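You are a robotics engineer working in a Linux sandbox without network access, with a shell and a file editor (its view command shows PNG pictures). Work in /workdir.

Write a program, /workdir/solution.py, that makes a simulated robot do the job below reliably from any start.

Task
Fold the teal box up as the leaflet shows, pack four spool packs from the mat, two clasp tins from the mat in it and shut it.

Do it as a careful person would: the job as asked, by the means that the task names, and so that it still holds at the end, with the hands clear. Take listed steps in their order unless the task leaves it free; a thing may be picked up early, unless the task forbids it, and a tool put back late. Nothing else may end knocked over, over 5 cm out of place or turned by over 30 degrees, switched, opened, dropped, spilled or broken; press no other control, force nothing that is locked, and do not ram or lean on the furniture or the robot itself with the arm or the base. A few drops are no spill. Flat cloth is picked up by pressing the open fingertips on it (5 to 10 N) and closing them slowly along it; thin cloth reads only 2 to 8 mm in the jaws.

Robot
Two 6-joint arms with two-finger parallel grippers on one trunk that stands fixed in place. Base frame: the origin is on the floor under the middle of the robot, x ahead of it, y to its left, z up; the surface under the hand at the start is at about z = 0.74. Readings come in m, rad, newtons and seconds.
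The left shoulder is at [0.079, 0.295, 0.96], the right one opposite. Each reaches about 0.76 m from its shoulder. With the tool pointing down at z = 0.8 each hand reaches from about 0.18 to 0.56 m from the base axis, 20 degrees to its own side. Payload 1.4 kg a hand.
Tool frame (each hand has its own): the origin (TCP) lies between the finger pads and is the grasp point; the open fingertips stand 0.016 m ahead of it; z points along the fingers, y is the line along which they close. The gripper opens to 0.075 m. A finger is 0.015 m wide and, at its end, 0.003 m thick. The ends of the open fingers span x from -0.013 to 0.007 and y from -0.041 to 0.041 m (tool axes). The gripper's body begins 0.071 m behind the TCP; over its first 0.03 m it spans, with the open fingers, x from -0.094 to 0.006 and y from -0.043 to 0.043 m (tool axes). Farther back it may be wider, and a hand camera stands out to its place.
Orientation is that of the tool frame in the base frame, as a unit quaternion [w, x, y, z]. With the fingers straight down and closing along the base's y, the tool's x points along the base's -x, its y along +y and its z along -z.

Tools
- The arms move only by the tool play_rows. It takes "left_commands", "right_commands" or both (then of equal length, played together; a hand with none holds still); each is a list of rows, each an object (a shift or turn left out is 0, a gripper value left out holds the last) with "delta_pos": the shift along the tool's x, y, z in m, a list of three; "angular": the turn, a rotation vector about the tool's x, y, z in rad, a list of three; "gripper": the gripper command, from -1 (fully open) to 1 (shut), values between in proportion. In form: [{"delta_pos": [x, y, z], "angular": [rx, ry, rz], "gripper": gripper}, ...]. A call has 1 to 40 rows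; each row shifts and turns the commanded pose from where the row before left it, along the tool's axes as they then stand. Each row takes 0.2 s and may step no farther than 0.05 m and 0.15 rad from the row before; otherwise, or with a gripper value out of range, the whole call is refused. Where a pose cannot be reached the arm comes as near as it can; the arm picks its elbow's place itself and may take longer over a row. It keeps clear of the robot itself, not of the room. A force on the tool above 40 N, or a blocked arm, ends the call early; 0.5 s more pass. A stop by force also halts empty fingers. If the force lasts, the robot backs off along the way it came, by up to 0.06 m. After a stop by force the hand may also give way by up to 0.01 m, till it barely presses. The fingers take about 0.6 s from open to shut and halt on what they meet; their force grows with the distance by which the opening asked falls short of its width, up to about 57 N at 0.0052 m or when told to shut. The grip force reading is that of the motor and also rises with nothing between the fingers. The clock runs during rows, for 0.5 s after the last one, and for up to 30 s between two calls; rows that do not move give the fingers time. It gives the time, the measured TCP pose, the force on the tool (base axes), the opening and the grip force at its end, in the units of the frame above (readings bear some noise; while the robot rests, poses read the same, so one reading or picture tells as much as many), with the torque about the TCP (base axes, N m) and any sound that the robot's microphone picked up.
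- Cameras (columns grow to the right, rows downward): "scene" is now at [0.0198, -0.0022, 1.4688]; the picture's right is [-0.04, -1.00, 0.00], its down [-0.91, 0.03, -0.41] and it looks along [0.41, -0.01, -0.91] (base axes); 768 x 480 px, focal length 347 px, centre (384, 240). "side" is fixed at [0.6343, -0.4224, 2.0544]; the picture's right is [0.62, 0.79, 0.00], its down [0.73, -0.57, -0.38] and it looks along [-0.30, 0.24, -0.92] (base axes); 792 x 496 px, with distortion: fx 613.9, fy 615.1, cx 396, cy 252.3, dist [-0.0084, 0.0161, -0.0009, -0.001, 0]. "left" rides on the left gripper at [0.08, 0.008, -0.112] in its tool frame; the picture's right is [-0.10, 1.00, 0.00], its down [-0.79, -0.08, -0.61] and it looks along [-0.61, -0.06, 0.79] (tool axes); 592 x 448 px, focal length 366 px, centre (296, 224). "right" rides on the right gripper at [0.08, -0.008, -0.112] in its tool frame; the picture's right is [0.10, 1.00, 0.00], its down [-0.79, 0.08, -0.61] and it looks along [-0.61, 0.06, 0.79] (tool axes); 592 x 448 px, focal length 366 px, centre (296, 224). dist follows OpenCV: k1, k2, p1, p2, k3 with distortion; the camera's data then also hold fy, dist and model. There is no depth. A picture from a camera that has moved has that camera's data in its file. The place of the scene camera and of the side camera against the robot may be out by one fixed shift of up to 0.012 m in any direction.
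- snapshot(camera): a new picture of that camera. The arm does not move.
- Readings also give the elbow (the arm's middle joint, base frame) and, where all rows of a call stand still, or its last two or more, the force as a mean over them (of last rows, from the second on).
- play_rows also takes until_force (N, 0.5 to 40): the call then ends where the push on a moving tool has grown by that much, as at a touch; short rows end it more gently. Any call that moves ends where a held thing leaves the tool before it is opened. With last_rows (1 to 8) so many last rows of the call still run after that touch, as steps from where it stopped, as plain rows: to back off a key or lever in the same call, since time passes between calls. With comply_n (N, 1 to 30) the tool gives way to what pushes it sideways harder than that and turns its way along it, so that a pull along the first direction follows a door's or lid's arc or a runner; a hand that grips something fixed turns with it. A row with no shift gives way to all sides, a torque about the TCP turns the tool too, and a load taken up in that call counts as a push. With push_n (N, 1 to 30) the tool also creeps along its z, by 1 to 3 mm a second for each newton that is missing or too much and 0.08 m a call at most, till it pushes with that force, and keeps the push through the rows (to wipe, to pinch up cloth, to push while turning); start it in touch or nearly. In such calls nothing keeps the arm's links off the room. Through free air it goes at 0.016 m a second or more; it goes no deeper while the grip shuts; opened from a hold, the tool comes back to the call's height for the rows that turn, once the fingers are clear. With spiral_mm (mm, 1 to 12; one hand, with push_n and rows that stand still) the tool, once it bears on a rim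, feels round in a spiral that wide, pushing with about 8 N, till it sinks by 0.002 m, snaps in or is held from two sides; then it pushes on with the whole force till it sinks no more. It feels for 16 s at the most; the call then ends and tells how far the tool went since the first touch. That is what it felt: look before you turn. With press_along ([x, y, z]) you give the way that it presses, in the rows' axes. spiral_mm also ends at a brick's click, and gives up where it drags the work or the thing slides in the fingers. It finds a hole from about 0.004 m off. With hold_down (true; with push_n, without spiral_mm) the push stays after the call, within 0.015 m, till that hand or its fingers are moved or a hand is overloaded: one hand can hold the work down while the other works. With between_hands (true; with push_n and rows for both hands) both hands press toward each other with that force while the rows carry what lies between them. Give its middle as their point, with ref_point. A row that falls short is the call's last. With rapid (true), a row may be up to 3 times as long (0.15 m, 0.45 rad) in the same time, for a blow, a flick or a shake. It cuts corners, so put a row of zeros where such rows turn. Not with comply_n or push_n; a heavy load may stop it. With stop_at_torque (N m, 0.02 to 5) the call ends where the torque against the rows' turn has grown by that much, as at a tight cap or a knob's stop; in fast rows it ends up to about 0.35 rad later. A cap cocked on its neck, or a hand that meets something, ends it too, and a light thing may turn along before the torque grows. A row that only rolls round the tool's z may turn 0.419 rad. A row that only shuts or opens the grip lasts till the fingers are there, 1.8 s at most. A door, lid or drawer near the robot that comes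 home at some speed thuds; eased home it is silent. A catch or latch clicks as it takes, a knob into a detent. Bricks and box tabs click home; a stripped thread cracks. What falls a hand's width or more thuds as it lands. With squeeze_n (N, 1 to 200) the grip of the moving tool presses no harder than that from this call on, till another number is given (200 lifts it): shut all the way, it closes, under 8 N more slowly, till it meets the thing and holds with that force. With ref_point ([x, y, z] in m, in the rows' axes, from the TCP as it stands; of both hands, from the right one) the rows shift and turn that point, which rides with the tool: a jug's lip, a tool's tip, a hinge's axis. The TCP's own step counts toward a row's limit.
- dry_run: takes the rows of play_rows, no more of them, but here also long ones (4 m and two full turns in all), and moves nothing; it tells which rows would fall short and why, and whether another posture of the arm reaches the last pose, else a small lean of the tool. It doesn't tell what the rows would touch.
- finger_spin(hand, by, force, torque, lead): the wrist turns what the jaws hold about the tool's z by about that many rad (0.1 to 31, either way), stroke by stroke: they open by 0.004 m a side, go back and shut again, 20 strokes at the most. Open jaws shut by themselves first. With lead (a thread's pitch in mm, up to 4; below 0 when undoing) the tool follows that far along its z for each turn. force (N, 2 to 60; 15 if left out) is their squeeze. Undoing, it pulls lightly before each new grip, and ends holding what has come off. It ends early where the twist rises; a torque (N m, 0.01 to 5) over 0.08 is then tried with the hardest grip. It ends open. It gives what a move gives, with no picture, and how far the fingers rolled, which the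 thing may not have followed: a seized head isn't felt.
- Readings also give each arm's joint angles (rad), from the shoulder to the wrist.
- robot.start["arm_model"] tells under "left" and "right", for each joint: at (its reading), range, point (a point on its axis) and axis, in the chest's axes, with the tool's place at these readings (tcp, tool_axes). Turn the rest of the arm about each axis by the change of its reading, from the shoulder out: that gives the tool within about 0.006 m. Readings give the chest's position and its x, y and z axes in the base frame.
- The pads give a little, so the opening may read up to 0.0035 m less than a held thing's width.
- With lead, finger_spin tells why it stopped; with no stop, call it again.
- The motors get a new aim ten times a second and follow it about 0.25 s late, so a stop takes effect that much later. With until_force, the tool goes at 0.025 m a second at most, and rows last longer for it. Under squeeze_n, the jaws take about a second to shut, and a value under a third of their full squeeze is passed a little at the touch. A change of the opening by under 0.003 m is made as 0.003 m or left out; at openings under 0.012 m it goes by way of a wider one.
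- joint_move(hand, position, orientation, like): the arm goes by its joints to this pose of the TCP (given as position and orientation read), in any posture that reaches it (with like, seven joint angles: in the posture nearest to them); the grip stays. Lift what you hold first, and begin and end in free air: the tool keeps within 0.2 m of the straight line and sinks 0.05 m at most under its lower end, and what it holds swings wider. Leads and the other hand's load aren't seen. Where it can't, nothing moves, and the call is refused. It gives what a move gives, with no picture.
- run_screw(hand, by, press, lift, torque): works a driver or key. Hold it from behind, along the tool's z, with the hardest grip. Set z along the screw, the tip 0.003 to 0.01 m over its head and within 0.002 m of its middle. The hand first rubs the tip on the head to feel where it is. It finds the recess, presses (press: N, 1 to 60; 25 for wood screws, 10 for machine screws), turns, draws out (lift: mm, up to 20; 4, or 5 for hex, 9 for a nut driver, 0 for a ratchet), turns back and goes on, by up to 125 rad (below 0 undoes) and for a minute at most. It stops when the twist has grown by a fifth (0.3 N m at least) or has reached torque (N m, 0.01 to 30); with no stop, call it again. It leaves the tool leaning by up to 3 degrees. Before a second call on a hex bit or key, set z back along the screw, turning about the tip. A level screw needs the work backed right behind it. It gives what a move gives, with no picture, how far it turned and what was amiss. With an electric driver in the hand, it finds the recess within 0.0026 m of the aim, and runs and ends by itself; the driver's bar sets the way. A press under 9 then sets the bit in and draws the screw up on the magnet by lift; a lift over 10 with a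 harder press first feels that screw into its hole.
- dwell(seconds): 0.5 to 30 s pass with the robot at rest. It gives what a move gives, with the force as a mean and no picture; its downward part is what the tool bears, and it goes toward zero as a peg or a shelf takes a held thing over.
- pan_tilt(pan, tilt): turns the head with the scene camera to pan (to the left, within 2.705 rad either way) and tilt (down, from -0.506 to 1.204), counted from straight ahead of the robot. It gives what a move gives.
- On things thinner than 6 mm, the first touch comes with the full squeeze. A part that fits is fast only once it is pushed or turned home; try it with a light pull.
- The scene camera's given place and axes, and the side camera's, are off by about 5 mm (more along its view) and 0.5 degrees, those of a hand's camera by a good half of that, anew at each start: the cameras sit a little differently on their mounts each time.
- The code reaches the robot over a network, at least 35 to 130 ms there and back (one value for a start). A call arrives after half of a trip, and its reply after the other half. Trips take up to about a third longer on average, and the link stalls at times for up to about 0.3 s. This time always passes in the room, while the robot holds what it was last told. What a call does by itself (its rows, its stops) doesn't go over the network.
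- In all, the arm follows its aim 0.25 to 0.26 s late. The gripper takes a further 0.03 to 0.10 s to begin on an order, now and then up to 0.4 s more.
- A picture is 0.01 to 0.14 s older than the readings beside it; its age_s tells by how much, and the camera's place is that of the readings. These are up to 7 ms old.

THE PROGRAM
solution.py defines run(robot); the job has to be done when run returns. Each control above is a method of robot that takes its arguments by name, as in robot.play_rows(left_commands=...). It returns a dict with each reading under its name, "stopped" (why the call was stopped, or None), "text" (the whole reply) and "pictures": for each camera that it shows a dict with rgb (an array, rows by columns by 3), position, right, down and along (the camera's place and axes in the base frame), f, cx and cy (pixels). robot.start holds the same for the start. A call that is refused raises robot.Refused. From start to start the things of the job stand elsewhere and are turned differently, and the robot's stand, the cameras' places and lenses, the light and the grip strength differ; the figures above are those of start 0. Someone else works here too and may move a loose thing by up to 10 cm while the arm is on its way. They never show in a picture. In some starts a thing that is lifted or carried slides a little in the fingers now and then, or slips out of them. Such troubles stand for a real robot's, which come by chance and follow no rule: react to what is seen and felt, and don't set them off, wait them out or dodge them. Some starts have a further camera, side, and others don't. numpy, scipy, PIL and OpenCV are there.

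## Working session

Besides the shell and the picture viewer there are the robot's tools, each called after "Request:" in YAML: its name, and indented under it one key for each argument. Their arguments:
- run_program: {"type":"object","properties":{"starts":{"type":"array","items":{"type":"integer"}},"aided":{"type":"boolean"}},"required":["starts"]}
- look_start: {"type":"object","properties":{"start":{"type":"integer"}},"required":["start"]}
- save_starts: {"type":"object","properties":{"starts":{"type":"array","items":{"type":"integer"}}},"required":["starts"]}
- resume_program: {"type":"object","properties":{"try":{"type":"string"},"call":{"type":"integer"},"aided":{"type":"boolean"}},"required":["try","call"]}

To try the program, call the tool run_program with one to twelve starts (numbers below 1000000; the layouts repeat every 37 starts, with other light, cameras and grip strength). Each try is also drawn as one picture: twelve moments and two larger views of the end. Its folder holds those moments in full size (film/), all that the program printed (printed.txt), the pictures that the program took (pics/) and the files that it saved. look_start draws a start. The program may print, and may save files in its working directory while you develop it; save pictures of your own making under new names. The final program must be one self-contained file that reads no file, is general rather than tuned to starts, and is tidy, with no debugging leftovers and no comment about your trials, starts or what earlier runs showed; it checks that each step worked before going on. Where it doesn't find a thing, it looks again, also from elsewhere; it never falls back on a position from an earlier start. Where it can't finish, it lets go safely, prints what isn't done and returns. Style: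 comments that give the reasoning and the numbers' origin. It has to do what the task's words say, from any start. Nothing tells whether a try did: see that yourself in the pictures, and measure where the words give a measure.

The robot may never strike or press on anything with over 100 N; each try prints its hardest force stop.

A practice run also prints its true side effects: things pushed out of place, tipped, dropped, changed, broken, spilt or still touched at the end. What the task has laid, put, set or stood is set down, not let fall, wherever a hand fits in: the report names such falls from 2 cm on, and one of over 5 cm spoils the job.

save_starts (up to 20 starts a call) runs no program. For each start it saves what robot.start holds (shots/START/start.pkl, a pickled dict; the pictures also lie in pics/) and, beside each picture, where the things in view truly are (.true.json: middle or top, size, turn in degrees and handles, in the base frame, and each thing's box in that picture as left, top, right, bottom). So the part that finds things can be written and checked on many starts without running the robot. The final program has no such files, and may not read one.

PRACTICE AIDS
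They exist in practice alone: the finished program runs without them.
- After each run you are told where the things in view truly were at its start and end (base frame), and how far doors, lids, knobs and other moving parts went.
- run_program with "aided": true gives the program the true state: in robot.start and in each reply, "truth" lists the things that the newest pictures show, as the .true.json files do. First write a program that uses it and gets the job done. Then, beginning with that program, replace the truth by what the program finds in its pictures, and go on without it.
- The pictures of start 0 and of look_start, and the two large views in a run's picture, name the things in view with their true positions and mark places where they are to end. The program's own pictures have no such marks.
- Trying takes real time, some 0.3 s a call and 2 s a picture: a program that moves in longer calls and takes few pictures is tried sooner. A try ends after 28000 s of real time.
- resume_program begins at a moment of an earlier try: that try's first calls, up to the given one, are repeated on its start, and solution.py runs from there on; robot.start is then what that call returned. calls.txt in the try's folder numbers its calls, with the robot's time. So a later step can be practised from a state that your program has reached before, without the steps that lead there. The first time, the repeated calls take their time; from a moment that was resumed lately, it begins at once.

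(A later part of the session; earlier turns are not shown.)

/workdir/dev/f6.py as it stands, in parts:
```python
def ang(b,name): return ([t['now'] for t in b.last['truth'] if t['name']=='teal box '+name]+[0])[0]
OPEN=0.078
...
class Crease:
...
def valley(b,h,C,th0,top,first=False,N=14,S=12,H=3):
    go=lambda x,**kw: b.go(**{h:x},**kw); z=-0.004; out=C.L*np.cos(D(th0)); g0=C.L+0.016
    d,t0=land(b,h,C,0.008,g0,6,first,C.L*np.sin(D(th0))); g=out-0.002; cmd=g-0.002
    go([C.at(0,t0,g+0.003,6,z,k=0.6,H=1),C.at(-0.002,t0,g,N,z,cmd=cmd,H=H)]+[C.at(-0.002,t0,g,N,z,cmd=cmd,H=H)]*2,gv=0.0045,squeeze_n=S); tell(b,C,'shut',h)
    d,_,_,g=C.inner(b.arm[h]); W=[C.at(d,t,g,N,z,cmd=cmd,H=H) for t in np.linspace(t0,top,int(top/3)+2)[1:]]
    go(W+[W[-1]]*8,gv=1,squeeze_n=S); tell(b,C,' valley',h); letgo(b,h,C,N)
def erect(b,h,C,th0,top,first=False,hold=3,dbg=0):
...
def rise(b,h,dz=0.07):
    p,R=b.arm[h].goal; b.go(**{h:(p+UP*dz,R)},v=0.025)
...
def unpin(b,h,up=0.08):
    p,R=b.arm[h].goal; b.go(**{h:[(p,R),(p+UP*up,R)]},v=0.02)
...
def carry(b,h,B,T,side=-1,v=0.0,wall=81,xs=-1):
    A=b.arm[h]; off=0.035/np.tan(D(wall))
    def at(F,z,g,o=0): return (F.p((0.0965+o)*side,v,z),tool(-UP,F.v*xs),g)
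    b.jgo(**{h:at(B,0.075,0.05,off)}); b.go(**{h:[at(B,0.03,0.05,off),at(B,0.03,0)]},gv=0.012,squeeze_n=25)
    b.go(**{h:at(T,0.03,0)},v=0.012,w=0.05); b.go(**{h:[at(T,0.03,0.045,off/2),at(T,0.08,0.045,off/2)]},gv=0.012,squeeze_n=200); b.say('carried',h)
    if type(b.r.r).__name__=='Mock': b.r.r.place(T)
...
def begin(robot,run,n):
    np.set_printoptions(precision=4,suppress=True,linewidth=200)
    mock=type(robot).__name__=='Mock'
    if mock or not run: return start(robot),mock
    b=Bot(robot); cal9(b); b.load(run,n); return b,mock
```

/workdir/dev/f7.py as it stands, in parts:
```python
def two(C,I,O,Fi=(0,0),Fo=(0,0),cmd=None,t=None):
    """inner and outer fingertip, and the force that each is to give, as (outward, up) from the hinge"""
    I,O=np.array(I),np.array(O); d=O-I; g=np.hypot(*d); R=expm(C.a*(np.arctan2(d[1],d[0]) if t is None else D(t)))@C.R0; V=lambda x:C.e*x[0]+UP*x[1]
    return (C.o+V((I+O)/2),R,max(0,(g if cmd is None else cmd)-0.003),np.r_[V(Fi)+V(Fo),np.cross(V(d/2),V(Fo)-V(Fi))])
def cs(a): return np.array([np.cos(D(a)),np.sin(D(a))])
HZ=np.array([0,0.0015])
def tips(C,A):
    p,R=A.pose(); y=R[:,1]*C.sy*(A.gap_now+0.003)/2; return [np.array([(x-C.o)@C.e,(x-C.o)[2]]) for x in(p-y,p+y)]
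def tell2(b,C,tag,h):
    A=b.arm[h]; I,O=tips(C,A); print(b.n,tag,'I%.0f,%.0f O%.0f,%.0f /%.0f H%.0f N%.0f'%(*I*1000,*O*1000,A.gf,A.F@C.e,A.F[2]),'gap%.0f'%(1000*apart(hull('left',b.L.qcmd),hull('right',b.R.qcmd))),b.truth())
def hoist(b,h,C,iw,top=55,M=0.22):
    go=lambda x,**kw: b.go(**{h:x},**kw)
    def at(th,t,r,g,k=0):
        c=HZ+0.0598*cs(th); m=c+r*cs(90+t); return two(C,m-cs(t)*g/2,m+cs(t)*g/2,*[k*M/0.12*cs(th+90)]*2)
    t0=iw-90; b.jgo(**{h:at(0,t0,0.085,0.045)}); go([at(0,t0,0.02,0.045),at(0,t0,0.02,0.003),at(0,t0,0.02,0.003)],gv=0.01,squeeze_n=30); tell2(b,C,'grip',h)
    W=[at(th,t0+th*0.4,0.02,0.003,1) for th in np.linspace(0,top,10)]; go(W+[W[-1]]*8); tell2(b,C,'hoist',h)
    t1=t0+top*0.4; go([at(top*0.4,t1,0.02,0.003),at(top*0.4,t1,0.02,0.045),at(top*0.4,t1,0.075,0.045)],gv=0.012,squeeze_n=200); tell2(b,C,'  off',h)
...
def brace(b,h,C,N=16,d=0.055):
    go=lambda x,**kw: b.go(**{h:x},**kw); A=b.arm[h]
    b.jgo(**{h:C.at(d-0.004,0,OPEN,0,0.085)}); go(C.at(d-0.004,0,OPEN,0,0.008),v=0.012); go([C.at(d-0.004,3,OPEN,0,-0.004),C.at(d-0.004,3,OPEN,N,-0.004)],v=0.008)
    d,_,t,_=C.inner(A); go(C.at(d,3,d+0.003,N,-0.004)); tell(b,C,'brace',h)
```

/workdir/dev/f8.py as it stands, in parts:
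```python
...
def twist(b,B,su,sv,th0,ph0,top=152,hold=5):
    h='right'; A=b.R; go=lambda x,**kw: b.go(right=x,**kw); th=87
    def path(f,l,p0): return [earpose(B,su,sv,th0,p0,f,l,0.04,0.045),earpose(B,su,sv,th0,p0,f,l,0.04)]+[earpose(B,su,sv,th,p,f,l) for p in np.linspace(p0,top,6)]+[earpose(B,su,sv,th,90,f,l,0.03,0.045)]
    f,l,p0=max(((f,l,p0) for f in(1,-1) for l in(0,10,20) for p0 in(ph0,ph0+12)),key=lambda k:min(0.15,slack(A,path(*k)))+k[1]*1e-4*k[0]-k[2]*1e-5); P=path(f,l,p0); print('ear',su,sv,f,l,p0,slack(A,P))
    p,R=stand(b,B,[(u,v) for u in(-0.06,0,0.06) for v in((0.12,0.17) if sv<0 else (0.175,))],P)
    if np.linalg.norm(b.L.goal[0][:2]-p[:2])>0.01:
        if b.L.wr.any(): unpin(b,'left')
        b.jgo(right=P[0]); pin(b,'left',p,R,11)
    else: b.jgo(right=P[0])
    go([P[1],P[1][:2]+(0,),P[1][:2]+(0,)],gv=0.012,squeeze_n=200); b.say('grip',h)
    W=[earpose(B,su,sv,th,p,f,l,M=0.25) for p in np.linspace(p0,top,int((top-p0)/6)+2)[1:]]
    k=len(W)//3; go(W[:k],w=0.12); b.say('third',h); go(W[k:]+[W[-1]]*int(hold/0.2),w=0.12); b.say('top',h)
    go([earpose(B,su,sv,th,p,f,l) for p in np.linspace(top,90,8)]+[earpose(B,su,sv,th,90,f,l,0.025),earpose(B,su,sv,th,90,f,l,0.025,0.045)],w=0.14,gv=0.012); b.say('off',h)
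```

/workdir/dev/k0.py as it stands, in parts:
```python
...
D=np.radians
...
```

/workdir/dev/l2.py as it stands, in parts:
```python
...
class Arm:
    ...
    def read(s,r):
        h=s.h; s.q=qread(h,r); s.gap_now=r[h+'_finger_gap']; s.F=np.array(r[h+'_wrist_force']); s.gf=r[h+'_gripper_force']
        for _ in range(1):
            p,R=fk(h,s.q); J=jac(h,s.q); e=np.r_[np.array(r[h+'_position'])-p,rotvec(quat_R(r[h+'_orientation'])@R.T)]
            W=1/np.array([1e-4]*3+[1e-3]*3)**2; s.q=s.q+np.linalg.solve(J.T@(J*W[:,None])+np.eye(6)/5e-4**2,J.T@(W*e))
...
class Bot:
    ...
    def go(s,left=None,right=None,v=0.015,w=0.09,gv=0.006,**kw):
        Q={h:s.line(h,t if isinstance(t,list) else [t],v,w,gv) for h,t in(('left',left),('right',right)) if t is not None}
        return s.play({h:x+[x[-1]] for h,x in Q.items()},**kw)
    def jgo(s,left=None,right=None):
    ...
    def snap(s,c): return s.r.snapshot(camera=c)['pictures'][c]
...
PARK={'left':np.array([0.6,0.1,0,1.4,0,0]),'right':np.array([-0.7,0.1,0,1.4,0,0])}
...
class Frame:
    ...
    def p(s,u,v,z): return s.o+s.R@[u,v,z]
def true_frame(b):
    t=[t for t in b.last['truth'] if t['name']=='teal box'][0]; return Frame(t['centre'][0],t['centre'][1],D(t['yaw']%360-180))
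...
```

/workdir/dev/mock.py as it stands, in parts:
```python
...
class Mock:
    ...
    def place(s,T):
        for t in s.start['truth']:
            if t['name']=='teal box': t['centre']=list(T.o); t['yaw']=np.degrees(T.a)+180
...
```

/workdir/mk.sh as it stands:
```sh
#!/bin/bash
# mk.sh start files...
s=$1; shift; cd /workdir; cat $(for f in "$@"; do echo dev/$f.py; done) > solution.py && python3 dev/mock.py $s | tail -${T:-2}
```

```bash
cd /workdir
cat dev/e27.py dev/e29.py dev/e30.py; tail -32 runs/065_start9/printed.txt
```

```text
def trial(b,h,C,d,N,S,H,top,first,k=0.3,step=1.5,dbg=3):
    A=b.arm[h]; go=lambda x,**kw: b.go(**{h:x},**kw); z=-0.004; at=C.straddle; g0=min(OPEN,C.L+d+0.008); t0=-np.degrees(0.003/g0); d+=0.002; print('--',d,N,S,H)
    if first: b.jgo(**{h:at(d,t0,g0,0,0.03)})
    go(at(d,t0,g0,0,0.008),v=0.01,gv=0.012); e1=C.inner(A)[0]-d
    go([at(d-e1,t0,g0,0,z),at(d-e1,t0,g0,N,z,k=k)],v=0.008); d=C.inner(A)[0]; g=d+C.L; cmd=g-0.012
    go([at(d,t0,g0,N,z,k=k,cmd=cmd,H=H)]*3,gv=0.005,squeeze_n=S); tel2(b,C,'shut',h)
    d,_,_,g=C.inner(A); W=[at(d,t,g,N,z,cmd=cmd,H=H) for t in np.arange(t0+step,top,step)]
    for k in range(0,len(W),dbg):
        go(W[k:k+dbg],gv=1,w=0.11,squeeze_n=S); tel2(b,C,' up',h); t=C.inner(A)[2]
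        if A.gf<2: break
    A.gap=A.gap_now; go([at(d,t*0.8,OPEN,N/3,z),at(d,t*0.5,OPEN,0,0.003),at(d,2,OPEN,0,0.008)],gv=0.012,w=0.14,squeeze_n=200); tel2(b,C,'   off',h)
def run(robot):
    b,mock=begin(robot,'042',44); h='right'
    if mock: b.r.r.place(Frame(0.365,-0.149,0))
    def wing(s): B=true_frame(b); return Crease(B.p(0.092*s,-0.235,0),B.u*s,-B.v,0.0447)
    trial(b,h,wing(1),0.022,20,14,4,18,True)
    trial(b,h,wing(1),0.008,20,14,4,24,False); rise(b,h)
    trial(b,h,wing(-1),0.022,17,14,4,18,True)
    trial(b,h,wing(-1),0.008,17,14,4,24,False); rise(b,h)
def run(robot):
    b,mock=begin(robot,'057',56); h='right'; A=b.R
    if mock: b.r.r.place(Frame(0.369,-0.150,0))
    def far(): B=true_frame(b); return Crease(B.p(0.0965,0,0),B.u,-B.v,0.053)
    def wing(s): B=true_frame(b); return Crease(B.p(0.092*s,-0.235,0),B.u*s,-B.v,0.0447)
    erect(b,h,far(),17,46,dbg=4,first=mock)
    for s,name in((1,'left lid wing'),(-1,'right lid wing')):
        crack(b,h,wing(s)); tm=most(A,wing(s),45); print('tmax',tm)
        valley(b,h,wing(s),ang(b,name) or 8,min(tm,40)); erect(b,h,wing(s),ang(b,name) or 20,tm,dbg=5)
def run(robot):
    b,mock=begin(robot,'060',119); h='right'; A=b.R
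    if mock: b.r.r.place(Frame(0.417,-0.131,D(-11)))
    carry(b,h,true_frame(b),Frame(0.40,-0.19,0),wall=75)
    for su,sv in((1,-1),(1,1),(-1,1)): ear(b,h,true_frame(b),su,sv,N=15)
    def inner(): B=true_frame(b); return Crease(B.p(0,0.144,0),B.v,-B.u,0.0533,12)
    tot=lambda: ang(b,'inner wall')+ang(b,'wall top')
    for k in range(3):
        valley(b,h,inner(),tot(),40,first=k==0)
        if tot()>15 or mock: break
    erect(b,h,inner(),tot() or 20,most(A,inner(),48),dbg=5)
    rise(b,h,0.04); b.jgo(right=PARK['right']); b.snap('scene'); b.snap('side'); b.jgo(right=PARK['right']); print(b.n,b.truth())
181 brace d44 z5 t4 g49/3 H7 N23 [388 -143 5] fw=18 iw=72 lfe=58 rbe=68 rfe=77 rs=88
183 under I-11,65 O39,6 /0 H6 N4 gap140 [388 -143 5] fw=20 iw=72 lfe=58 rbe=68 rfe=78 rs=88
184 raise I-46,99 O6,40 /0 H11 N-0 gap77 [389 -143 5] fw=86 iw=67 lfe=96 rbe=68 rfe=89 rs=89
185 tuck100 (-28,68 2,37) dF[0. 0.] I-30,76 O-0,44 /0 H11 N7 gap94 [391 -145 3] fw=90 iw=65 lfe=103 rbe=68 rfe=90 rs=89
186 tuck90 (-29,63 2,35) dF[ 0.  -1.5] I-32,75 O-3,46 /3 H12 N6 gap95 [391 -146 3] fw=91 iw=65 lfe=105 rbe=68 rfe=98 rs=89 wt=2
187 tuck80 (-29,58 2,34) dF[ 0.  -3.7] I-34,73 O-4,48 /5 H14 N11 gap113 [391 -146 3] fw=91 iw=66 lfe=108 rbe=68 rfe=113 rs=89 wt=4
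188 tuck68 (-28,52 2,34) dF[ 0. -5.] I-34,71 O-4,51 /5 H15 N18 gap113 [391 -146 3] fw=91 iw=68 lfe=109 rbe=68 rfe=114 rs=89 wt=5
189 tuck55 (-25,46 2,33) dF[ 0. -5.] I-32,69 O-5,55 /5 H16 N20 gap94 [391 -146 3] fw=91 iw=70 lfe=111 rbe=68 rfe=114 rs=89 wt=5
190 tuck40 (-20,40 2,32) dF[ 0. -5.] I-28,67 O-4,58 /14 H16 N20 gap70 [391 -146 3] fw=92 iw=72 lfe=112 rbe=68 rfe=117 rs=89 wt=5
191 tuck25 (-15,32 2,28) dF[ 0. -5.] I-22,65 O-4,61 /10 H19 N19 gap44 [391 -146 3] fw=92 iw=70 lfe=114 rbe=68 rfe=116 rs=89 wt=8
192 tuck12 (-9,29 2,28) dF[ 0. -5.] I-18,65 O-7,63 /5 H19 N17 gap27 [392 -147 3] fw=91 iw=69 lfe=114 rbe=68 rfe=115 rs=89 wt=9
193 tuck2 (-4,28 2,28) dF[ 0. -5.] I-17,65 O-13,65 /0 H19 N15 gap16 [392 -147 3] fw=91 iw=69 lfe=111 rbe=68 rfe=112 rs=89 wt=8
194 squeeze I-19,66 O-16,66 /41 H12 N14 gap25 [392 -147 3] fw=91 iw=70 lfe=111 rbe=68 rfe=107 rs=89 wt=7
196   off I-15,94 O23,93 /0 H2 N-5 gap64 [392 -147 3] fw=51 iw=75 lfe=72 rbe=68 rfe=87 rs=90
```

```bash
cd /workdir; sed -n '/^def run(robot)/,$p' runs/065_start9/solution.py; sed -n '/^def run(robot)/,$p' runs/062_start9/solution.py; cat runs/062_start9/printed.txt | head -12; tail -12 runs/061_start9/printed.txt
```

```text
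def run(robot):
    b,mock=begin(robot,'062',176)
    if mock: b.r.r.place(Frame(0.388,-0.143,D(5)))
    else: unpin(b,'right')
    def front(): B=true_frame(b); return Crease(B.p(0,0.0865,0),B.v,-B.u,0.0598,20)
    B=true_frame(b); brace(b,'right',Crease(B.p(-0.0965,-0.035,0),-B.u,-B.v,0.053,24))
    tuck(b,'left',front(),ang(b,'front wall') or 22)
def run(robot):
    b,mock=begin(robot,'061',165)
    if mock: b.r.r.place(Frame(0.411,-0.184,D(-2)))
    carry(b,'right',true_frame(b),Frame(0.39,-0.14,D(5)),wall=75); B=true_frame(b)
    pin(b,'right',B.p(0,-0.03,0.003),expm(B.u*D(20))@tool(-UP,-B.u),16)
    def front(): B=true_frame(b); return Crease(B.p(0,0.0865,0),B.v,-B.u,0.0598,20)
    hoist(b,'left',front(),76)
    tuck(b,'left',front(),ang(b,'front wall') or 22)
    unpin(b,'right'); b.jgo(right=PARK['right'],left=PARK['left']); b.snap('scene'); b.snap('side'); b.jgo(right=PARK['right']); print(b.n,b.truth())
169 carried e [ 2 -3  1] g45.3/0 F [ 0 -1 -4] [388 -143 5] iw=76 lbe=62 rbe=68 rfe=71 rs=77
172 pin e [-3 -2  5] g0.0/38 F [ 2 -1 23] [388 -143 5] lbe=62 lfe=58 ls=75 rbe=68 rfe=71 rs=77
174 grip I60,22 O66,21 /32 H3 N3 gap163 [388 -143 5] iw=75 lbe=62 lfe=58 rbe=68 rfe=71
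175 hoist I23,74 O28,75 /33 H15 N-3 gap42 [388 -143 5] fw=61 iw=37 lbe=62 lfe=75 rbe=68 rfe=78
176   off I23,90 O68,97 /0 H-0 N-5 gap73 [388 -143 5] fw=24 iw=72 lbe=62 rbe=68 rfe=71 rs=71
178 under I-15,66 O35,7 /0 H5 N4 gap159 [388 -143 5] fw=24 iw=72 lbe=62 lfe=58 rbe=68 rfe=71
179 raise I-30,96 O19,36 /0 H4 N-10 gap101 [388 -143 5] fw=64 iw=72 lbe=62 lfe=76 rbe=68 rfe=79
180 raise I-45,98 O7,39 /0 H11 N-1 gap91 [388 -143 5] fw=83 iw=68 lbe=62 lfe=92 rbe=68 rfe=88
181 tuck0 I-37,71 O-5,40 /3 H3 N6 gap165 [388 -143 5] fw=98 iw=66 lbe=62 lfe=119 rbe=68 rfe=121 wt=3
182 tuck30 I-36,67 O-7,50 /0 H14 N16 gap125 [388 -143 5] fw=99 iw=64 lbe=62 lfe=123 rbe=68 rfe=125 wt=7
183 tuck60 I-30,65 O-8,57 /9 H19 N13 gap78 [388 -144 5] fw=100 iw=70 lbe=62 lfe=125 rbe=68 rfe=126 wt=3
184 tuck90 I-26,61 O-19,60 /2 H13 N6 gap35 [388 -144 5] fw=108 iw=72 lbe=62 lfe=150 rbe=68 rfe=150 wt=5
147    off d5 z16 t1 g78/0 H-8 N2 [405 -192 -3] iw=14 lfe=58 ls=75 rfe=71 rs=74
150 shut d-5 z5 t-2 g51/8 H-2 N16 [405 -189 -3] iw=15 lfe=58 ls=75 rfe=71 rs=74
151  valley d-5 z6 t40 g49/7 H4 N15 [405 -190 -3] iw=50 lfe=58 ls=75 rbe=69 rfe=71 rs=74 wt=7
152    off d5 z17 t0 g78/0 H-8 N2 [405 -191 -3] iw=23 lfe=58 ls=75 rfe=71 rs=74
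155  erect d-1 z5 t-2 g51/4 H1 N10 [406 -190 -3] iw=25 lfe=58 ls=75 rfe=70 rs=74
   ! 156 stopped in row 6 (right hand): the held thing left the tool; the commanded pose is now the measured one
156  erect d-12 z20 t-2 g34/0 H0 N2 [405 -194 -4] tilt1 iw=27 lfe=58 ls=75 rfe=70 rs=74 wt=2
157  erect d-11 z22 t-3 g18/14 H8 N3 [402 -211 -4] iw=30 lfe=58 ls=75 rfe=70 rs=74
158  erect d-5 z38 t-1 g10/33 H8 N7 [402 -211 -4] iw=49 lfe=58 ls=75 rfe=70 rs=74 wt=6
159  top d26 z27 t50 g6/10 H-2 N9 [408 -185 -4] iw=135 lfe=72 ls=75 rbe=68 rfe=72 rs=74 wt=7
160    off d20 z76 t-0 g44/0 H-2 N-4 [411 -184 -2] iw=76 lfe=58 ls=75 rbe=68 rfe=71 rs=74
165 [411 -184 -2] lbe=63 llw=75 rbe=68 rlw=51 rs=74
```

```bash
cd /workdir; cat >> dev/f8.py <<'E'
def tuck(b,h,C,th0,M=0.22,T=-50,rest=70,Lf=0.0598):
    A=b.arm[h]; go=lambda x,**kw: b.go(**{h:x},**kw)
    def under(th,r,k=1,dF=0):
        O=HZ+r*cs(th)+0.0015*cs(th-90); return two(C,O-OPEN*cs(T),O,Fo=k*M/r*cs(th+90)+dF)
    c=HZ+Lf*cs(th0); O=np.array([c[0]+0.012,max(0.006,c[1]-0.02)]); far=lambda O:two(C,O-OPEN*cs(T),O)
    b.jgo(**{h:far(O+[0.03,0.09])}); go([far(O+[0.02,0.03]),far(O),far(O-[0.03,0])]); tell2(b,C,'under',h)
    go([under(th,0.044) for th in np.linspace(max(40,th0+10),80,7)]); tell2(b,C,'raise',h); dF=np.zeros(2)
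    for al,FW in((105,80),(92,81),(80,82),(68,83),(55,85),(40,87),(25,89),(12,90),(2,90)):
        be=FW-al; top=HZ+(Lf-0.003*(al<30))*cs(FW)+0.0015*(al<30)*cs(FW+90); I=top-0.032*cs(be)+0.0015*cs(90+be); t=np.interp(be,(-20,0,30,60,90),(T,-42,-27,-14,-3))
        n=cs(FW-90); O=I+cs(t)*((HZ-I)@n+0.0015)/(cs(t)@n)
        Fi=M*np.clip((180-al-rest)/50,0,1)/0.030*cs(be-90); Fo=max(0,(0.8*M-(I[0]*Fi[1]-I[1]*Fi[0]))/O[1])
        W=two(C,I,O,Fi,-Fo*n+dF); go(W,gv=0.007); tell2(b,C,'tuck%d (%.0f,%.0f %.0f,%.0f) dF%s'%(al,*I*1000,*O*1000,dF.round(1)),h)
        I1,O1=tips(C,A); dF=(dF+[0.15,0.15]*((I+O)-(I1+O1))/2*1000).clip(-5,5)
    go([W[:2]+(0,np.r_[-C.e*3-UP*4])]*5,squeeze_n=200); tell2(b,C,'squeeze',h); p,R=W[:2]; b.snap(h)
    go([(p,R,0,-UP*f-C.e*3) for f in(8,12,16,20,20)]); tell2(b,C,'press',h)
    go([(p,R,0),(p,R,0.035),(p+UP*0.07,R,0.035)],gv=0.01); tell2(b,C,'  off',h); b.snap(h)
E
python3 - <<'E'
s=open('/workdir/dev/f8.py').read()
s=s.replace("""        if b.L.wr.any(): unpin(b,'left')
""","""        if b.L.wr.any(): unpin(b,'left')
        b.jgo(left=PARK['left'])
""")
open('/workdir/dev/f8.py','w').write(s)
E
cat > dev/e35.py <<'E'
def run(robot):
    b,mock=begin(robot,'069',215); h='right'; A=b.R
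    if mock: b.r.r.place(Frame(0.397,-0.218,D(8)))
    for su,sv in((-1,1),(1,1)): twist(b,true_frame(b),su,sv,87 if su>0 else 80,-12 if su>0 else 0,top=150)
    unpin(b,'left'); b.jgo(left=PARK['left'])
    def inner(): B=true_frame(b); return Crease(B.p(0,0.144,0),B.v,-B.u,0.0533,12)
    tot=lambda: ang(b,'inner wall')+ang(b,'wall top')
    for k in range(3):
        valley(b,h,inner(),tot(),40,first=k==0)
        if tot()>18 or mock: break
    erect(b,h,inner(),tot() or 20,35); rise(b,h,0.03)
    carry(b,'right',true_frame(b),Frame(0.39,-0.15,D(5)),wall=81); B=true_frame(b)
    brace(b,'right',Crease(B.p(-0.0965,-0.035,0),-B.u,-B.v,0.053,24))
    def front(): B=true_frame(b); return Crease(B.p(0,0.0865,0),B.v,-B.u,0.0598,20)
    hoist(b,'left',front(),ang(b,'inner wall') or 70)
    tuck(b,'left',front(),ang(b,'front wall') or 22)
E
T=50 ./mk.sh 9 k0 l2 f6 f7 f8 e35 | cut -c1-120 | tail -22
```

```text
37  top d21 z28 t35 g3/0 H-0 N0 [397 -218 8] 
38    off d21 z80 t-0 g43/0 H-0 N0 [397 -218 8] 
43 carried e [-1  1  0] g45.0/0 F [0 0 0] [397 -218 8] 
47 brace d51 z-1 t3 g54/0 H1 N0 [390 -150 5] 
49 grip I64,21 O67,20 /0 H1 N0 gap159 [390 -150 5] 
50 hoist I32,70 O35,70 /0 H1 N0 gap49 [390 -150 5] 
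51   off I31,98 O75,100 /0 H1 N0 gap75 [390 -150 5] 
53 under I-13,65 O37,6 /0 H1 N0 gap131 [390 -150 5] 
54 raise I-42,104 O9,44 /0 H1 N0 gap90 [390 -150 5] 
55 tuck105 (-18,75 9,43) dF[0. 0.] I-17,75 O10,43 /0 H1 N0 gap107 [390 -150 5] 
56 tuck92 (-22,68 7,38) dF[-0.1  0. ] I-22,68 O7,37 /0 H1 N0 gap106 [390 -150 5] 
57 tuck80 (-24,61 6,35) dF[-0.   0.1] I-24,61 O6,35 /0 H1 N0 gap106 [390 -150 5] 
58 tuck68 (-24,54 5,34) dF[0.1 0.1] I-25,54 O5,33 /0 H1 N0 gap106 [390 -150 5] 
59 tuck55 (-23,46 4,32) dF[0.2 0.2] I-24,46 O4,32 /0 H1 N0 gap103 [390 -150 5] 
60 tuck40 (-20,39 3,31) dF[0.2 0.2] I-20,38 O3,30 /0 H1 N0 gap80 [390 -150 5] 
61 tuck25 (-16,30 2,26) dF[0.3 0.3] I-16,30 O1,26 /0 H1 N0 gap58 [390 -150 5] 
62 tuck12 (-10,27 1,26) dF[0.4 0.4] I-10,27 O1,26 /0 H1 N0 gap44 [390 -150 5] 
63 tuck2 (-4,26 1,26) dF[0.5 0.4] I-5,26 O1,26 /0 H1 N0 gap35 [390 -150 5] 
64 squeeze I-3,26 O-0,26 /0 H1 N0 gap35 [390 -150 5] 
66 press I-3,26 O-0,26 /0 H1 N0 gap35 [390 -150 5] 
67   off I-21,98 O17,95 /0 H1 N0 gap41 [390 -150 5] 
calls 64
```

Request:
resume_program:
  try: "069_start9"
  call: 215
  aided: true

```text
start 9: the program ran to its end; ended at 765 s after 70 calls; force stops 0; side effects: order box is still touched; order box right side is still touched; picture: runs/070_start9/film.png
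truly, at the start (base frame, m): teal box middle [0.397, -0.143, 0.741], turned -173.0 degrees; spool pack middle [0.456, 0.171, 0.759], turned -85.0 degrees; teal box inside top [0.397, -0.145, 0.743], turned -173.0 degrees; spool pack middle [0.368, 0.173, 0.759], turned -96.0 degrees; spool pack middle [0.371, 0.267, 0.759], turned -87.0 degrees; spool pack middle [0.459, 0.265, 0.759], turned -93.0 degrees; clasp tin middle [0.544, 0.169, 0.756], turned -91.0 degrees; clasp tin middle [0.547, 0.263, 0.756], turned -91.0 degrees; teal box right front ear middle [0.262, -0.046, 0.741], turned to -0.0 degrees (shut 90.0, open 0.0); teal box wall top middle [0.38, -0.001, 0.741], turned to -0.0 degrees (shut 90.0, open 0.0); teal box front wall middle [0.384, -0.03, 0.741], turned to -0.0 degrees (shut 90.0, open 0.0); teal box inner wall middle [0.377, 0.028, 0.741], turned to -0.0 degrees (shut 90.0, open 0.0); teal box right side middle [0.275, -0.157, 0.741], turned to 0.0 degrees (shut 90.0, open 0.0); mat middle [0.457, 0.218, 0.742], turned -91.0 degrees; teal box right back ear middle [0.288, -0.269, 0.741], turned to 0.0 degrees (shut 90.0, open 0.0); teal box left front ear middle [0.506, -0.017, 0.741], turned to -0.0 degrees (shut 90.0, open 0.0)
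truly, at the end (base frame, m): teal box middle [0.392, -0.147, 0.741], turned -176.0 degrees; spool pack middle [0.456, 0.171, 0.759], turned -85.0 degrees; teal box inside top [0.392, -0.149, 0.743], turned -176.0 degrees; spool pack middle [0.368, 0.173, 0.759], turned -96.0 degrees; spool pack middle [0.371, 0.267, 0.759], turned -87.0 degrees; spool pack middle [0.459, 0.265, 0.759], turned -93.0 degrees; clasp tin middle [0.544, 0.169, 0.756], turned -91.0 degrees; clasp tin middle [0.547, 0.263, 0.756], turned -91.0 degrees; teal box right back ear middle [0.33, -0.236, 0.769], turned to 88.8 degrees (shut 90.0, open 0.0); teal box inner wall middle [0.386, -0.05, 0.801], turned to 79.2 degrees (shut 90.0, open 0.0); teal box right side middle [0.295, -0.154, 0.768], turned to 88.4 degrees (shut 90.0, open 0.0); teal box wall top middle [0.384, -0.028, 0.787], turned to 23.4 degrees (shut 90.0, open 0.0); teal box front wall middle [0.385, -0.045, 0.763], turned to 52.1 degrees (shut 90.0, open 0.0); teal box right front ear middle [0.319, -0.068, 0.769], turned to 88.5 degrees (shut 90.0, open 0.0); teal box back wall middle [0.399, -0.261, 0.741], turned to 0.0 degrees (shut 90.0, open 0.0); teal box left front ear middle [0.454, -0.059, 0.769], turned to 88.1 degrees (shut 90.0, open 0.0)
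truly, parts that move: teal box right front ear turns from 90 (shut) to 0 (open) degrees: -0 at the start, -0.8 to 152.4 on the way, 88.5 at the end; teal box wall top turns from 90 (shut) to 0 (open) degrees: -0 at the start, -1.8 to 46.3 on the way, 23.4 at the end; teal box front wall turns from 90 (shut) to 0 (open) degrees: -0 at the start, -1.8 to 90.7 on the way, 52.1 at the end; teal box inner wall turns from 90 (shut) to 0 (open) degrees: -0 at the start, -0 to 139.8 on the way, 79.2 at the end; teal box right side turns from 90 (shut) to 0 (open) degrees: 0 at the start, 0 to 90.8 on the way, 88.4 at the end; teal box right back ear turns from 90 (shut) to 0 (open) degrees: 0 at the start, -1.2 to 153 on the way, 88.8 at the end; teal box left front ear turns from 90 (shut) to 0 (open) degrees: -0 at the start, -12.1 to 150.4 on the way, 88.1 at the end; teal box left lid wing turns from 90 (shut) to 0 (open) degrees: 87.7 at the start, 87.5 to 87.7 on the way, 87.5 at the end
=88 ls=88 rbe=89 rfe=89 rs=81
253  erect d-4 z32 t-1 g5/32 H5 N4 [409 -220 11] iw=79 lfe=88 ls=88 rbe=89 rfe=89 rs=81 wt=10
254  top d23 z25 t35 g5/32 H-0 N6 [409 -230 11] iw=116 lfe=88 ls=88 rbe=89 rfe=89 rs=81 wt=9
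255    off d22 z79 t-0 g43/0 H-0 N-4 [412 -234 12] iw=65 lfe=88 ls=88 rbe=89 rfe=89 rs=81
260 carried e [-2  2  1] g45.1/0 F [ 0  0 -4] [389 -146 5] iw=64 lbe=88 rbe=89 rfe=89 rs=81
264 brace d48 z5 t4 g53/0 H5 N22 [390 -145 5] lbe=88 ls=88 rbe=89 rfe=89 rlw=92 rs=88
266 grip I64,23 O69,21 /31 H6 N3 gap158 [390 -145 5] iw=68 lfe=88 rbe=89 rfe=89 rs=89
267 hoist I26,75 O32,75 /31 H13 N-3 gap51 [390 -145 5] fw=60 iw=32 lfe=88 rbe=89 rfe=89 rs=89
268   off I29,95 O74,96 /0 H0 N-5 gap96 [390 -145 5] fw=30 iw=61 lfe=88 rbe=89 rfe=89 rs=89
270 under I-20,73 O29,13 /0 H6 N4 gap134 [390 -145 5] fw=32 iw=61 lfe=88 rbe=89 rfe=89 rs=89
271 raise I-47,106 O2,46 /2 H9 N0 gap82 [390 -145 5] fw=90 iw=61 lfe=90 rbe=89 rfe=90 rs=89
272 tuck105 (-18,75 9,43) dF[0. 0.] I-26,88 O-0,54 /0 H1 N4 gap108 [392 -148 3] fw=90 iw=61 lfe=90 rbe=89 rfe=90 rs=88
273 tuck92 (-22,68 7,38) dF[ 1.3 -1.8] I-30,86 O-4,54 /0 H13 N13 gap129 [392 -148 3] fw=91 iw=61 lfe=96 rbe=89 rfe=96 rs=88
274 tuck80 (-24,61 6,35) dF[ 2.8 -4.4] I-21,54 O11,28 /3 H1 N6 gap158 [392 -148 3] fw=78 iw=114 lfe=89 rbe=89 rfe=89 rs=90 wt=9
275 tuck68 (-24,54 5,34) dF[ 2.3 -3.4] I-25,53 O5,32 /2 H5 N9 gap139 [392 -148 3] fw=78 iw=114 lfe=89 rbe=89 rfe=89 rs=90 wt=9
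276 tuck55 (-23,46 4,32) dF[ 2.4 -3.2] I-25,52 O3,37 /14 H8 N13 gap113 [392 -148 3] fw=80 iw=121 lfe=89 rbe=89 rfe=89 rs=90 wt=3
277 tuck40 (-20,39 3,31) dF[ 2.6 -3.9] I-23,50 O2,41 /26 H10 N13 gap84 [392 -148 3] fw=83 iw=128 lfe=90 rbe=89 rfe=90 rs=90 wt=-2
   ! 278 stopped in row 3 (left hand): the held thing left the tool; the commanded pose is now the measured one
278 tuck25 (-16,30 2,26) dF[ 3. -5.] I-20,44 O-2,40 /7 H1 N1 gap65 [392 -148 3] fw=90 iw=140 lfe=90 rbe=89 rfe=90 rs=90 wt=10
279 tuck12 (-10,27 1,26) dF[ 3.6 -5. ] I-17,42 O-2,39 /32 H10 N11 gap39 [392 -148 3] fw=91 iw=136 lfe=90 rbe=89 rfe=90 rs=90 wt=22
280 tuck2 (-4,26 1,26) dF[ 4.4 -5. ] I-16,41 O-2,39 /53 H10 N10 gap30 [392 -148 3] fw=91 iw=133 lfe=90 rbe=89 rfe=90 rs=90 wt=32
281 squeeze I-14,41 O-2,40 /53 H12 N8 gap27 [392 -148 3] fw=91 iw=130 lfe=90 rbe=89 rfe=90 rs=90 wt=40
283 press I-15,39 O-3,38 /53 H6 N25 gap45 [392 -148 3] fw=91 iw=127 lfe=90 rbe=89 rfe=90 rs=91 wt=46
284   off I-17,90 O21,89 /0 H1 N-4 gap62 [392 -147 4] fw=52 iw=79 lfe=88 rbe=89 rfe=88 rs=88 wt=23
```

```bash
cd /workdir
head -32 runs/070_start9/printed.txt
```

```text
ear -1 1 -1 0 0 0.6410364185975206
stand 0.0123452547455487 (0.06, 0.175, 40, -40)
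221 pin e [ 2 -7  7] g0.0/40 F [ 0  2 17] [397 -218 8] lfe=-12 ls=86 rbe=90 rs=81
222 grip e [ 1 -4 -1] g2.2/53 F [0 2 4] [397 -218 8] lfe=-12 ls=86 rbe=90 rs=80
223 third e [-3 -4 -1] g2.2/53 F [-6 -6  0] [396 -218 8] fw=-2 lfe=-12 ls=86 rbe=90 rfe=48 rs=87
225 top e [-3  2 -1] g2.2/54 F [ 5  3 -5] [397 -219 9] fw=-2 lfe=-12 ls=86 rbe=90 rfe=152 rs=87
226 off e [-4  1  1] g24.6/0 F [-1 -2 -4] [397 -219 9] lfe=-12 ls=86 rbe=90 rfe=89 rs=81
ear 1 1 1 0 0 0.12520953076045616
stand 0.057 (-0.06, 0.175, 40, 0)
232 pin e [ 6 -8  9] g0.0/40 F [-2  2 19] [400 -223 9] lbe=89 lfe=-12 ls=86 rfe=89 rs=81
233 grip e [3 0 1] g2.2/53 F [0 0 5] [400 -223 9] lbe=89 ls=88 rfe=89 rs=81
234 third e [ 1 -2  1] g2.2/53 F [10  5  1] [400 -223 9] lbe=89 lfe=47 ls=88 rfe=89 rs=81
236 top e [ 2 -6  1] g2.2/53 F [-8 -3  0] [400 -223 9] lbe=89 lfe=150 ls=88 rfe=89
237 off e [-2  1 -1] g25.3/0 F [-1  0 -4] [400 -223 9] lbe=89 lfe=88 ls=88 rfe=89 rs=81
243 shut d-6 z5 t-3 g51/10 H1 N18 [400 -221 9] lfe=88 ls=88 rbe=89 rfe=89 rs=81
244  valley d-5 z6 t40 g50/4 H3 N24 [400 -222 9] iw=36 lfe=89 ls=88 rbe=89 rfe=89 rs=81 wt=7
245    off d6 z15 t1 g78/0 H-4 N2 [405 -223 10] iw=14 lfe=88 ls=88 rbe=89 rfe=89 rs=81
248 shut d-6 z5 t-2 g51/7 H5 N16 [405 -220 10] iw=15 lfe=88 ls=88 rbe=89 rfe=89 rs=81
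249  valley d-5 z6 t39 g49/4 H5 N21 [406 -220 10] iw=50 lfe=90 ls=89 rbe=89 rfe=89 rs=81 wt=7
250    off d7 z16 t0 g78/0 H-4 N2 [410 -222 11] iw=23 lfe=88 ls=88 rbe=89 rfe=89 rs=81
253  erect d-4 z32 t-1 g5/32 H5 N4 [409 -220 11] iw=79 lfe=88 ls=88 rbe=89 rfe=89 rs=81 wt=10
254  top d23 z25 t35 g5/32 H-0 N6 [409 -230 11] iw=116 lfe=88 ls=88 rbe=89 rfe=89 rs=81 wt=9
255    off d22 z79 t-0 g43/0 H-0 N-4 [412 -234 12] iw=65 lfe=88 ls=88 rbe=89 rfe=89 rs=81
260 carried e [-2  2  1] g45.1/0 F [ 0  0 -4] [389 -146 5] iw=64 lbe=88 rbe=89 rfe=89 rs=81
264 brace d48 z5 t4 g53/0 H5 N22 [390 -145 5] lbe=88 ls=88 rbe=89 rfe=89 rlw=92 rs=88
266 grip I64,23 O69,21 /31 H6 N3 gap158 [390 -145 5] iw=68 lfe=88 rbe=89 rfe=89 rs=89
267 hoist I26,75 O32,75 /31 H13 N-3 gap51 [390 -145 5] fw=60 iw=32 lfe=88 rbe=89 rfe=89 rs=89
268   off I29,95 O74,96 /0 H0 N-5 gap96 [390 -145 5] fw=30 iw=61 lfe=88 rbe=89 rfe=89 rs=89
270 under I-20,73 O29,13 /0 H6 N4 gap134 [390 -145 5] fw=32 iw=61 lfe=88 rbe=89 rfe=89 rs=89
271 raise I-47,106 O2,46 /2 H9 N0 gap82 [390 -145 5] fw=90 iw=61 lfe=90 rbe=89 rfe=90 rs=89
272 tuck105 (-18,75 9,43) dF[0. 0.] I-26,88 O-0,54 /0 H1 N4 gap108 [392 -148 3] fw=90 iw=61 lfe=90 rbe=89 rfe=90 rs=88
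273 tuck92 (-22,68 7,38) dF[ 1.3 -1.8] I-30,86 O-4,54 /0 H13 N13 gap129 [392 -148 3] fw=91 iw=61 lfe=96 rbe=89 rfe=96 rs=88
```

```bash
cd /workdir; cat >> dev/f8.py <<'E'
def hoist(b,h,C,iw,top=55,M=0.2):
    go=lambda x,**kw: b.go(**{h:x},**kw)
    def at(th,t,r,g,k=0):
        c=HZ+0.0531*cs(th); m=c+r*cs(90+t); return two(C,m-cs(t)*g/2,m+cs(t)*g/2,*[k*M/0.12*cs(th+90)]*2)
    t0=iw-90; r=0.027; b.jgo(**{h:at(0,t0,0.09,0.045)}); go([at(0,t0,r,0.045),at(0,t0,r,0.003),at(0,t0,r,0.003)],gv=0.01,squeeze_n=30); tell2(b,C,'grip',h)
    W=[at(th,t0+th*0.5,r,0.003,1) for th in np.linspace(0,top,10)]; go(W+[W[-1]]*8); tell2(b,C,'hoist',h)
    t1=t0+top*0.5; go([at(top*0.45,t1,r,0.003),at(top*0.45,t1,r,0.045),at(top*0.45,t1,0.08,0.045)],gv=0.012,squeeze_n=200); tell2(b,C,'  off',h)
def tuck(b,h,C,th0,M=0.17,T=-50,Lf=0.0531):
    A=b.arm[h]; go=lambda x,**kw: b.go(**{h:x},**kw)
    def under(th,r,k=1,dF=0):
        O=HZ+r*cs(th)+0.0015*cs(th-90); return two(C,O-OPEN*cs(T),O,Fo=k*M/r*cs(th+90)+dF)
    c=HZ+Lf*cs(th0); O=np.array([c[0]+0.012,max(0.006,c[1]-0.02)]); far=lambda O:two(C,O-OPEN*cs(T),O)
    b.jgo(**{h:far(O+[0.03,0.09])}); go([far(O+[0.02,0.03]),far(O),far(O-[0.03,0])]); tell2(b,C,'under',h)
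    go([under(th,0.040) for th in np.linspace(max(40,th0+10),84,7)]); tell2(b,C,'raise',h); dF=np.zeros(2)
    for be,FW,f in((-20,85,0),(-8,87,2),(3,88,5),(12,89,9),(25,89,9),(40,90,8),(55,90,8),(72,90,8),(88,90,8)):
        top=HZ+Lf*cs(FW)-0.0067*cs(min(0,be)); I=top-0.034*cs(be)+0.0015*cs(90+be); t=np.interp(be,(-20,0,30,60,90),(T,-42,-30,-16,-3))
        n=cs(FW-90); O=I+cs(t)*((HZ-I)@n+0.0015)/(cs(t)@n)
        Fi=f*cs(be-90); Fo=max(0,(M-(I[0]*Fi[1]-I[1]*Fi[0]))/O[1])
        W=two(C,I,O,Fi,-Fo*n+dF); go(W,gv=0.007); tell2(b,C,'tuck%d (%.0f,%.0f %.0f,%.0f) dF%s'%(be,*I*1000,*O*1000,dF.round(1)),h)
        I1,O1=tips(C,A); dF=(dF+[0.1,0.15]*((I+O)-(I1+O1))/2*1000).clip([-2,-7],[3,3])
    go([W[:2]+(0,np.r_[-C.e*3-UP*4])]*5,squeeze_n=200); tell2(b,C,'squeeze',h); p,R=W[:2]; b.snap(h)
    go([(p,R,0),(p,R,0.035),(p+UP*0.07,R,0.035)],gv=0.01); tell2(b,C,'  off',h); b.snap(h)
E
cat > dev/e36.py <<'E'
def run(robot):
    b,mock=begin(robot,'070',237); h='right'; A=b.R
    if mock: b.r.r.place(Frame(0.400,-0.223,D(9)))
    else: unpin(b,'left')
    b.jgo(left=PARK['left'])
    def inner(): B=true_frame(b); return Crease(B.p(0,0.1386,0),B.v,-B.u,0.0587,12)
    tot=lambda: ang(b,'inner wall')+ang(b,'wall top')
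    for k in range(3):
        valley(b,h,inner(),tot(),40,first=k==0,N=16,S=13)
        if tot()>18 or mock: break
    erect(b,h,inner(),tot() or 20,42); rise(b,h,0.03)
    carry(b,'right',true_frame(b),Frame(0.39,-0.15,D(5)),wall=81); B=true_frame(b)
    brace(b,'right',Crease(B.p(-0.0965,-0.035,0),-B.u,-B.v,0.053,24))
    def front(): B=true_frame(b); return Crease(B.p(0,0.0865,0),B.v,-B.u,0.0598,20)
    hoist(b,'left',front(),tot() or 70)
    tuck(b,'left',front(),ang(b,'front wall') or 22)
E
T=50 ./mk.sh 9 k0 l2 f6 f7 f8 e36 | cut -c1-120 | tail -18
```

```text
25 brace d51 z-1 t3 g54/0 H1 N0 [390 -150 5] 
27 grip I60,27 O63,26 /0 H1 N0 gap156 [390 -150 5] 
28 hoist I25,71 O28,72 /0 H1 N0 gap24 [390 -150 5] 
29   off I15,100 O59,106 /0 H1 N0 gap41 [390 -150 5] 
31 under I-20,65 O31,6 /0 H1 N0 gap126 [390 -150 5] 
32 raise I-45,100 O5,41 /0 H1 N0 gap88 [390 -150 5] 
33 tuck-20 (-33,70 4,26) dF[0. 0.] I-32,70 O4,26 /0 H1 N0 gap105 [390 -150 5] 
34 tuck-8 (-37,62 3,22) dF[-0.1  0. ] I-38,61 O2,21 /0 H1 N0 gap103 [390 -150 5] 
35 tuck3 (-39,54 2,19) dF[-0.   0.1] I-39,54 O2,18 /0 H1 N0 gap105 [390 -150 5] 
36 tuck12 (-39,49 2,18) dF[0.  0.1] I-40,49 O1,17 /0 H1 N0 gap105 [390 -150 5] 
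37 tuck25 (-37,42 2,17) dF[0.1 0.2] I-38,41 O1,17 /0 H1 N0 gap105 [390 -150 5] 
38 tuck40 (-34,34 2,17) dF[0.2 0.2] I-34,33 O1,17 /0 H1 N0 gap92 [390 -150 5] 
39 tuck55 (-27,28 2,18) dF[0.2 0.3] I-28,27 O1,18 /0 H1 N0 gap72 [390 -150 5] 
40 tuck72 (-19,23 2,19) dF[0.3 0.4] I-19,22 O1,19 /0 H1 N0 gap52 [390 -150 5] 
41 tuck88 (-9,21 1,20) dF[0.3 0.4] I-10,20 O1,20 /0 H1 N0 gap34 [390 -150 5] 
42 squeeze I-6,20 O-3,20 /0 H1 N0 gap34 [390 -150 5] 
44   off I-24,92 O14,89 /0 H1 N0 gap37 [390 -150 5] 
calls 41
```

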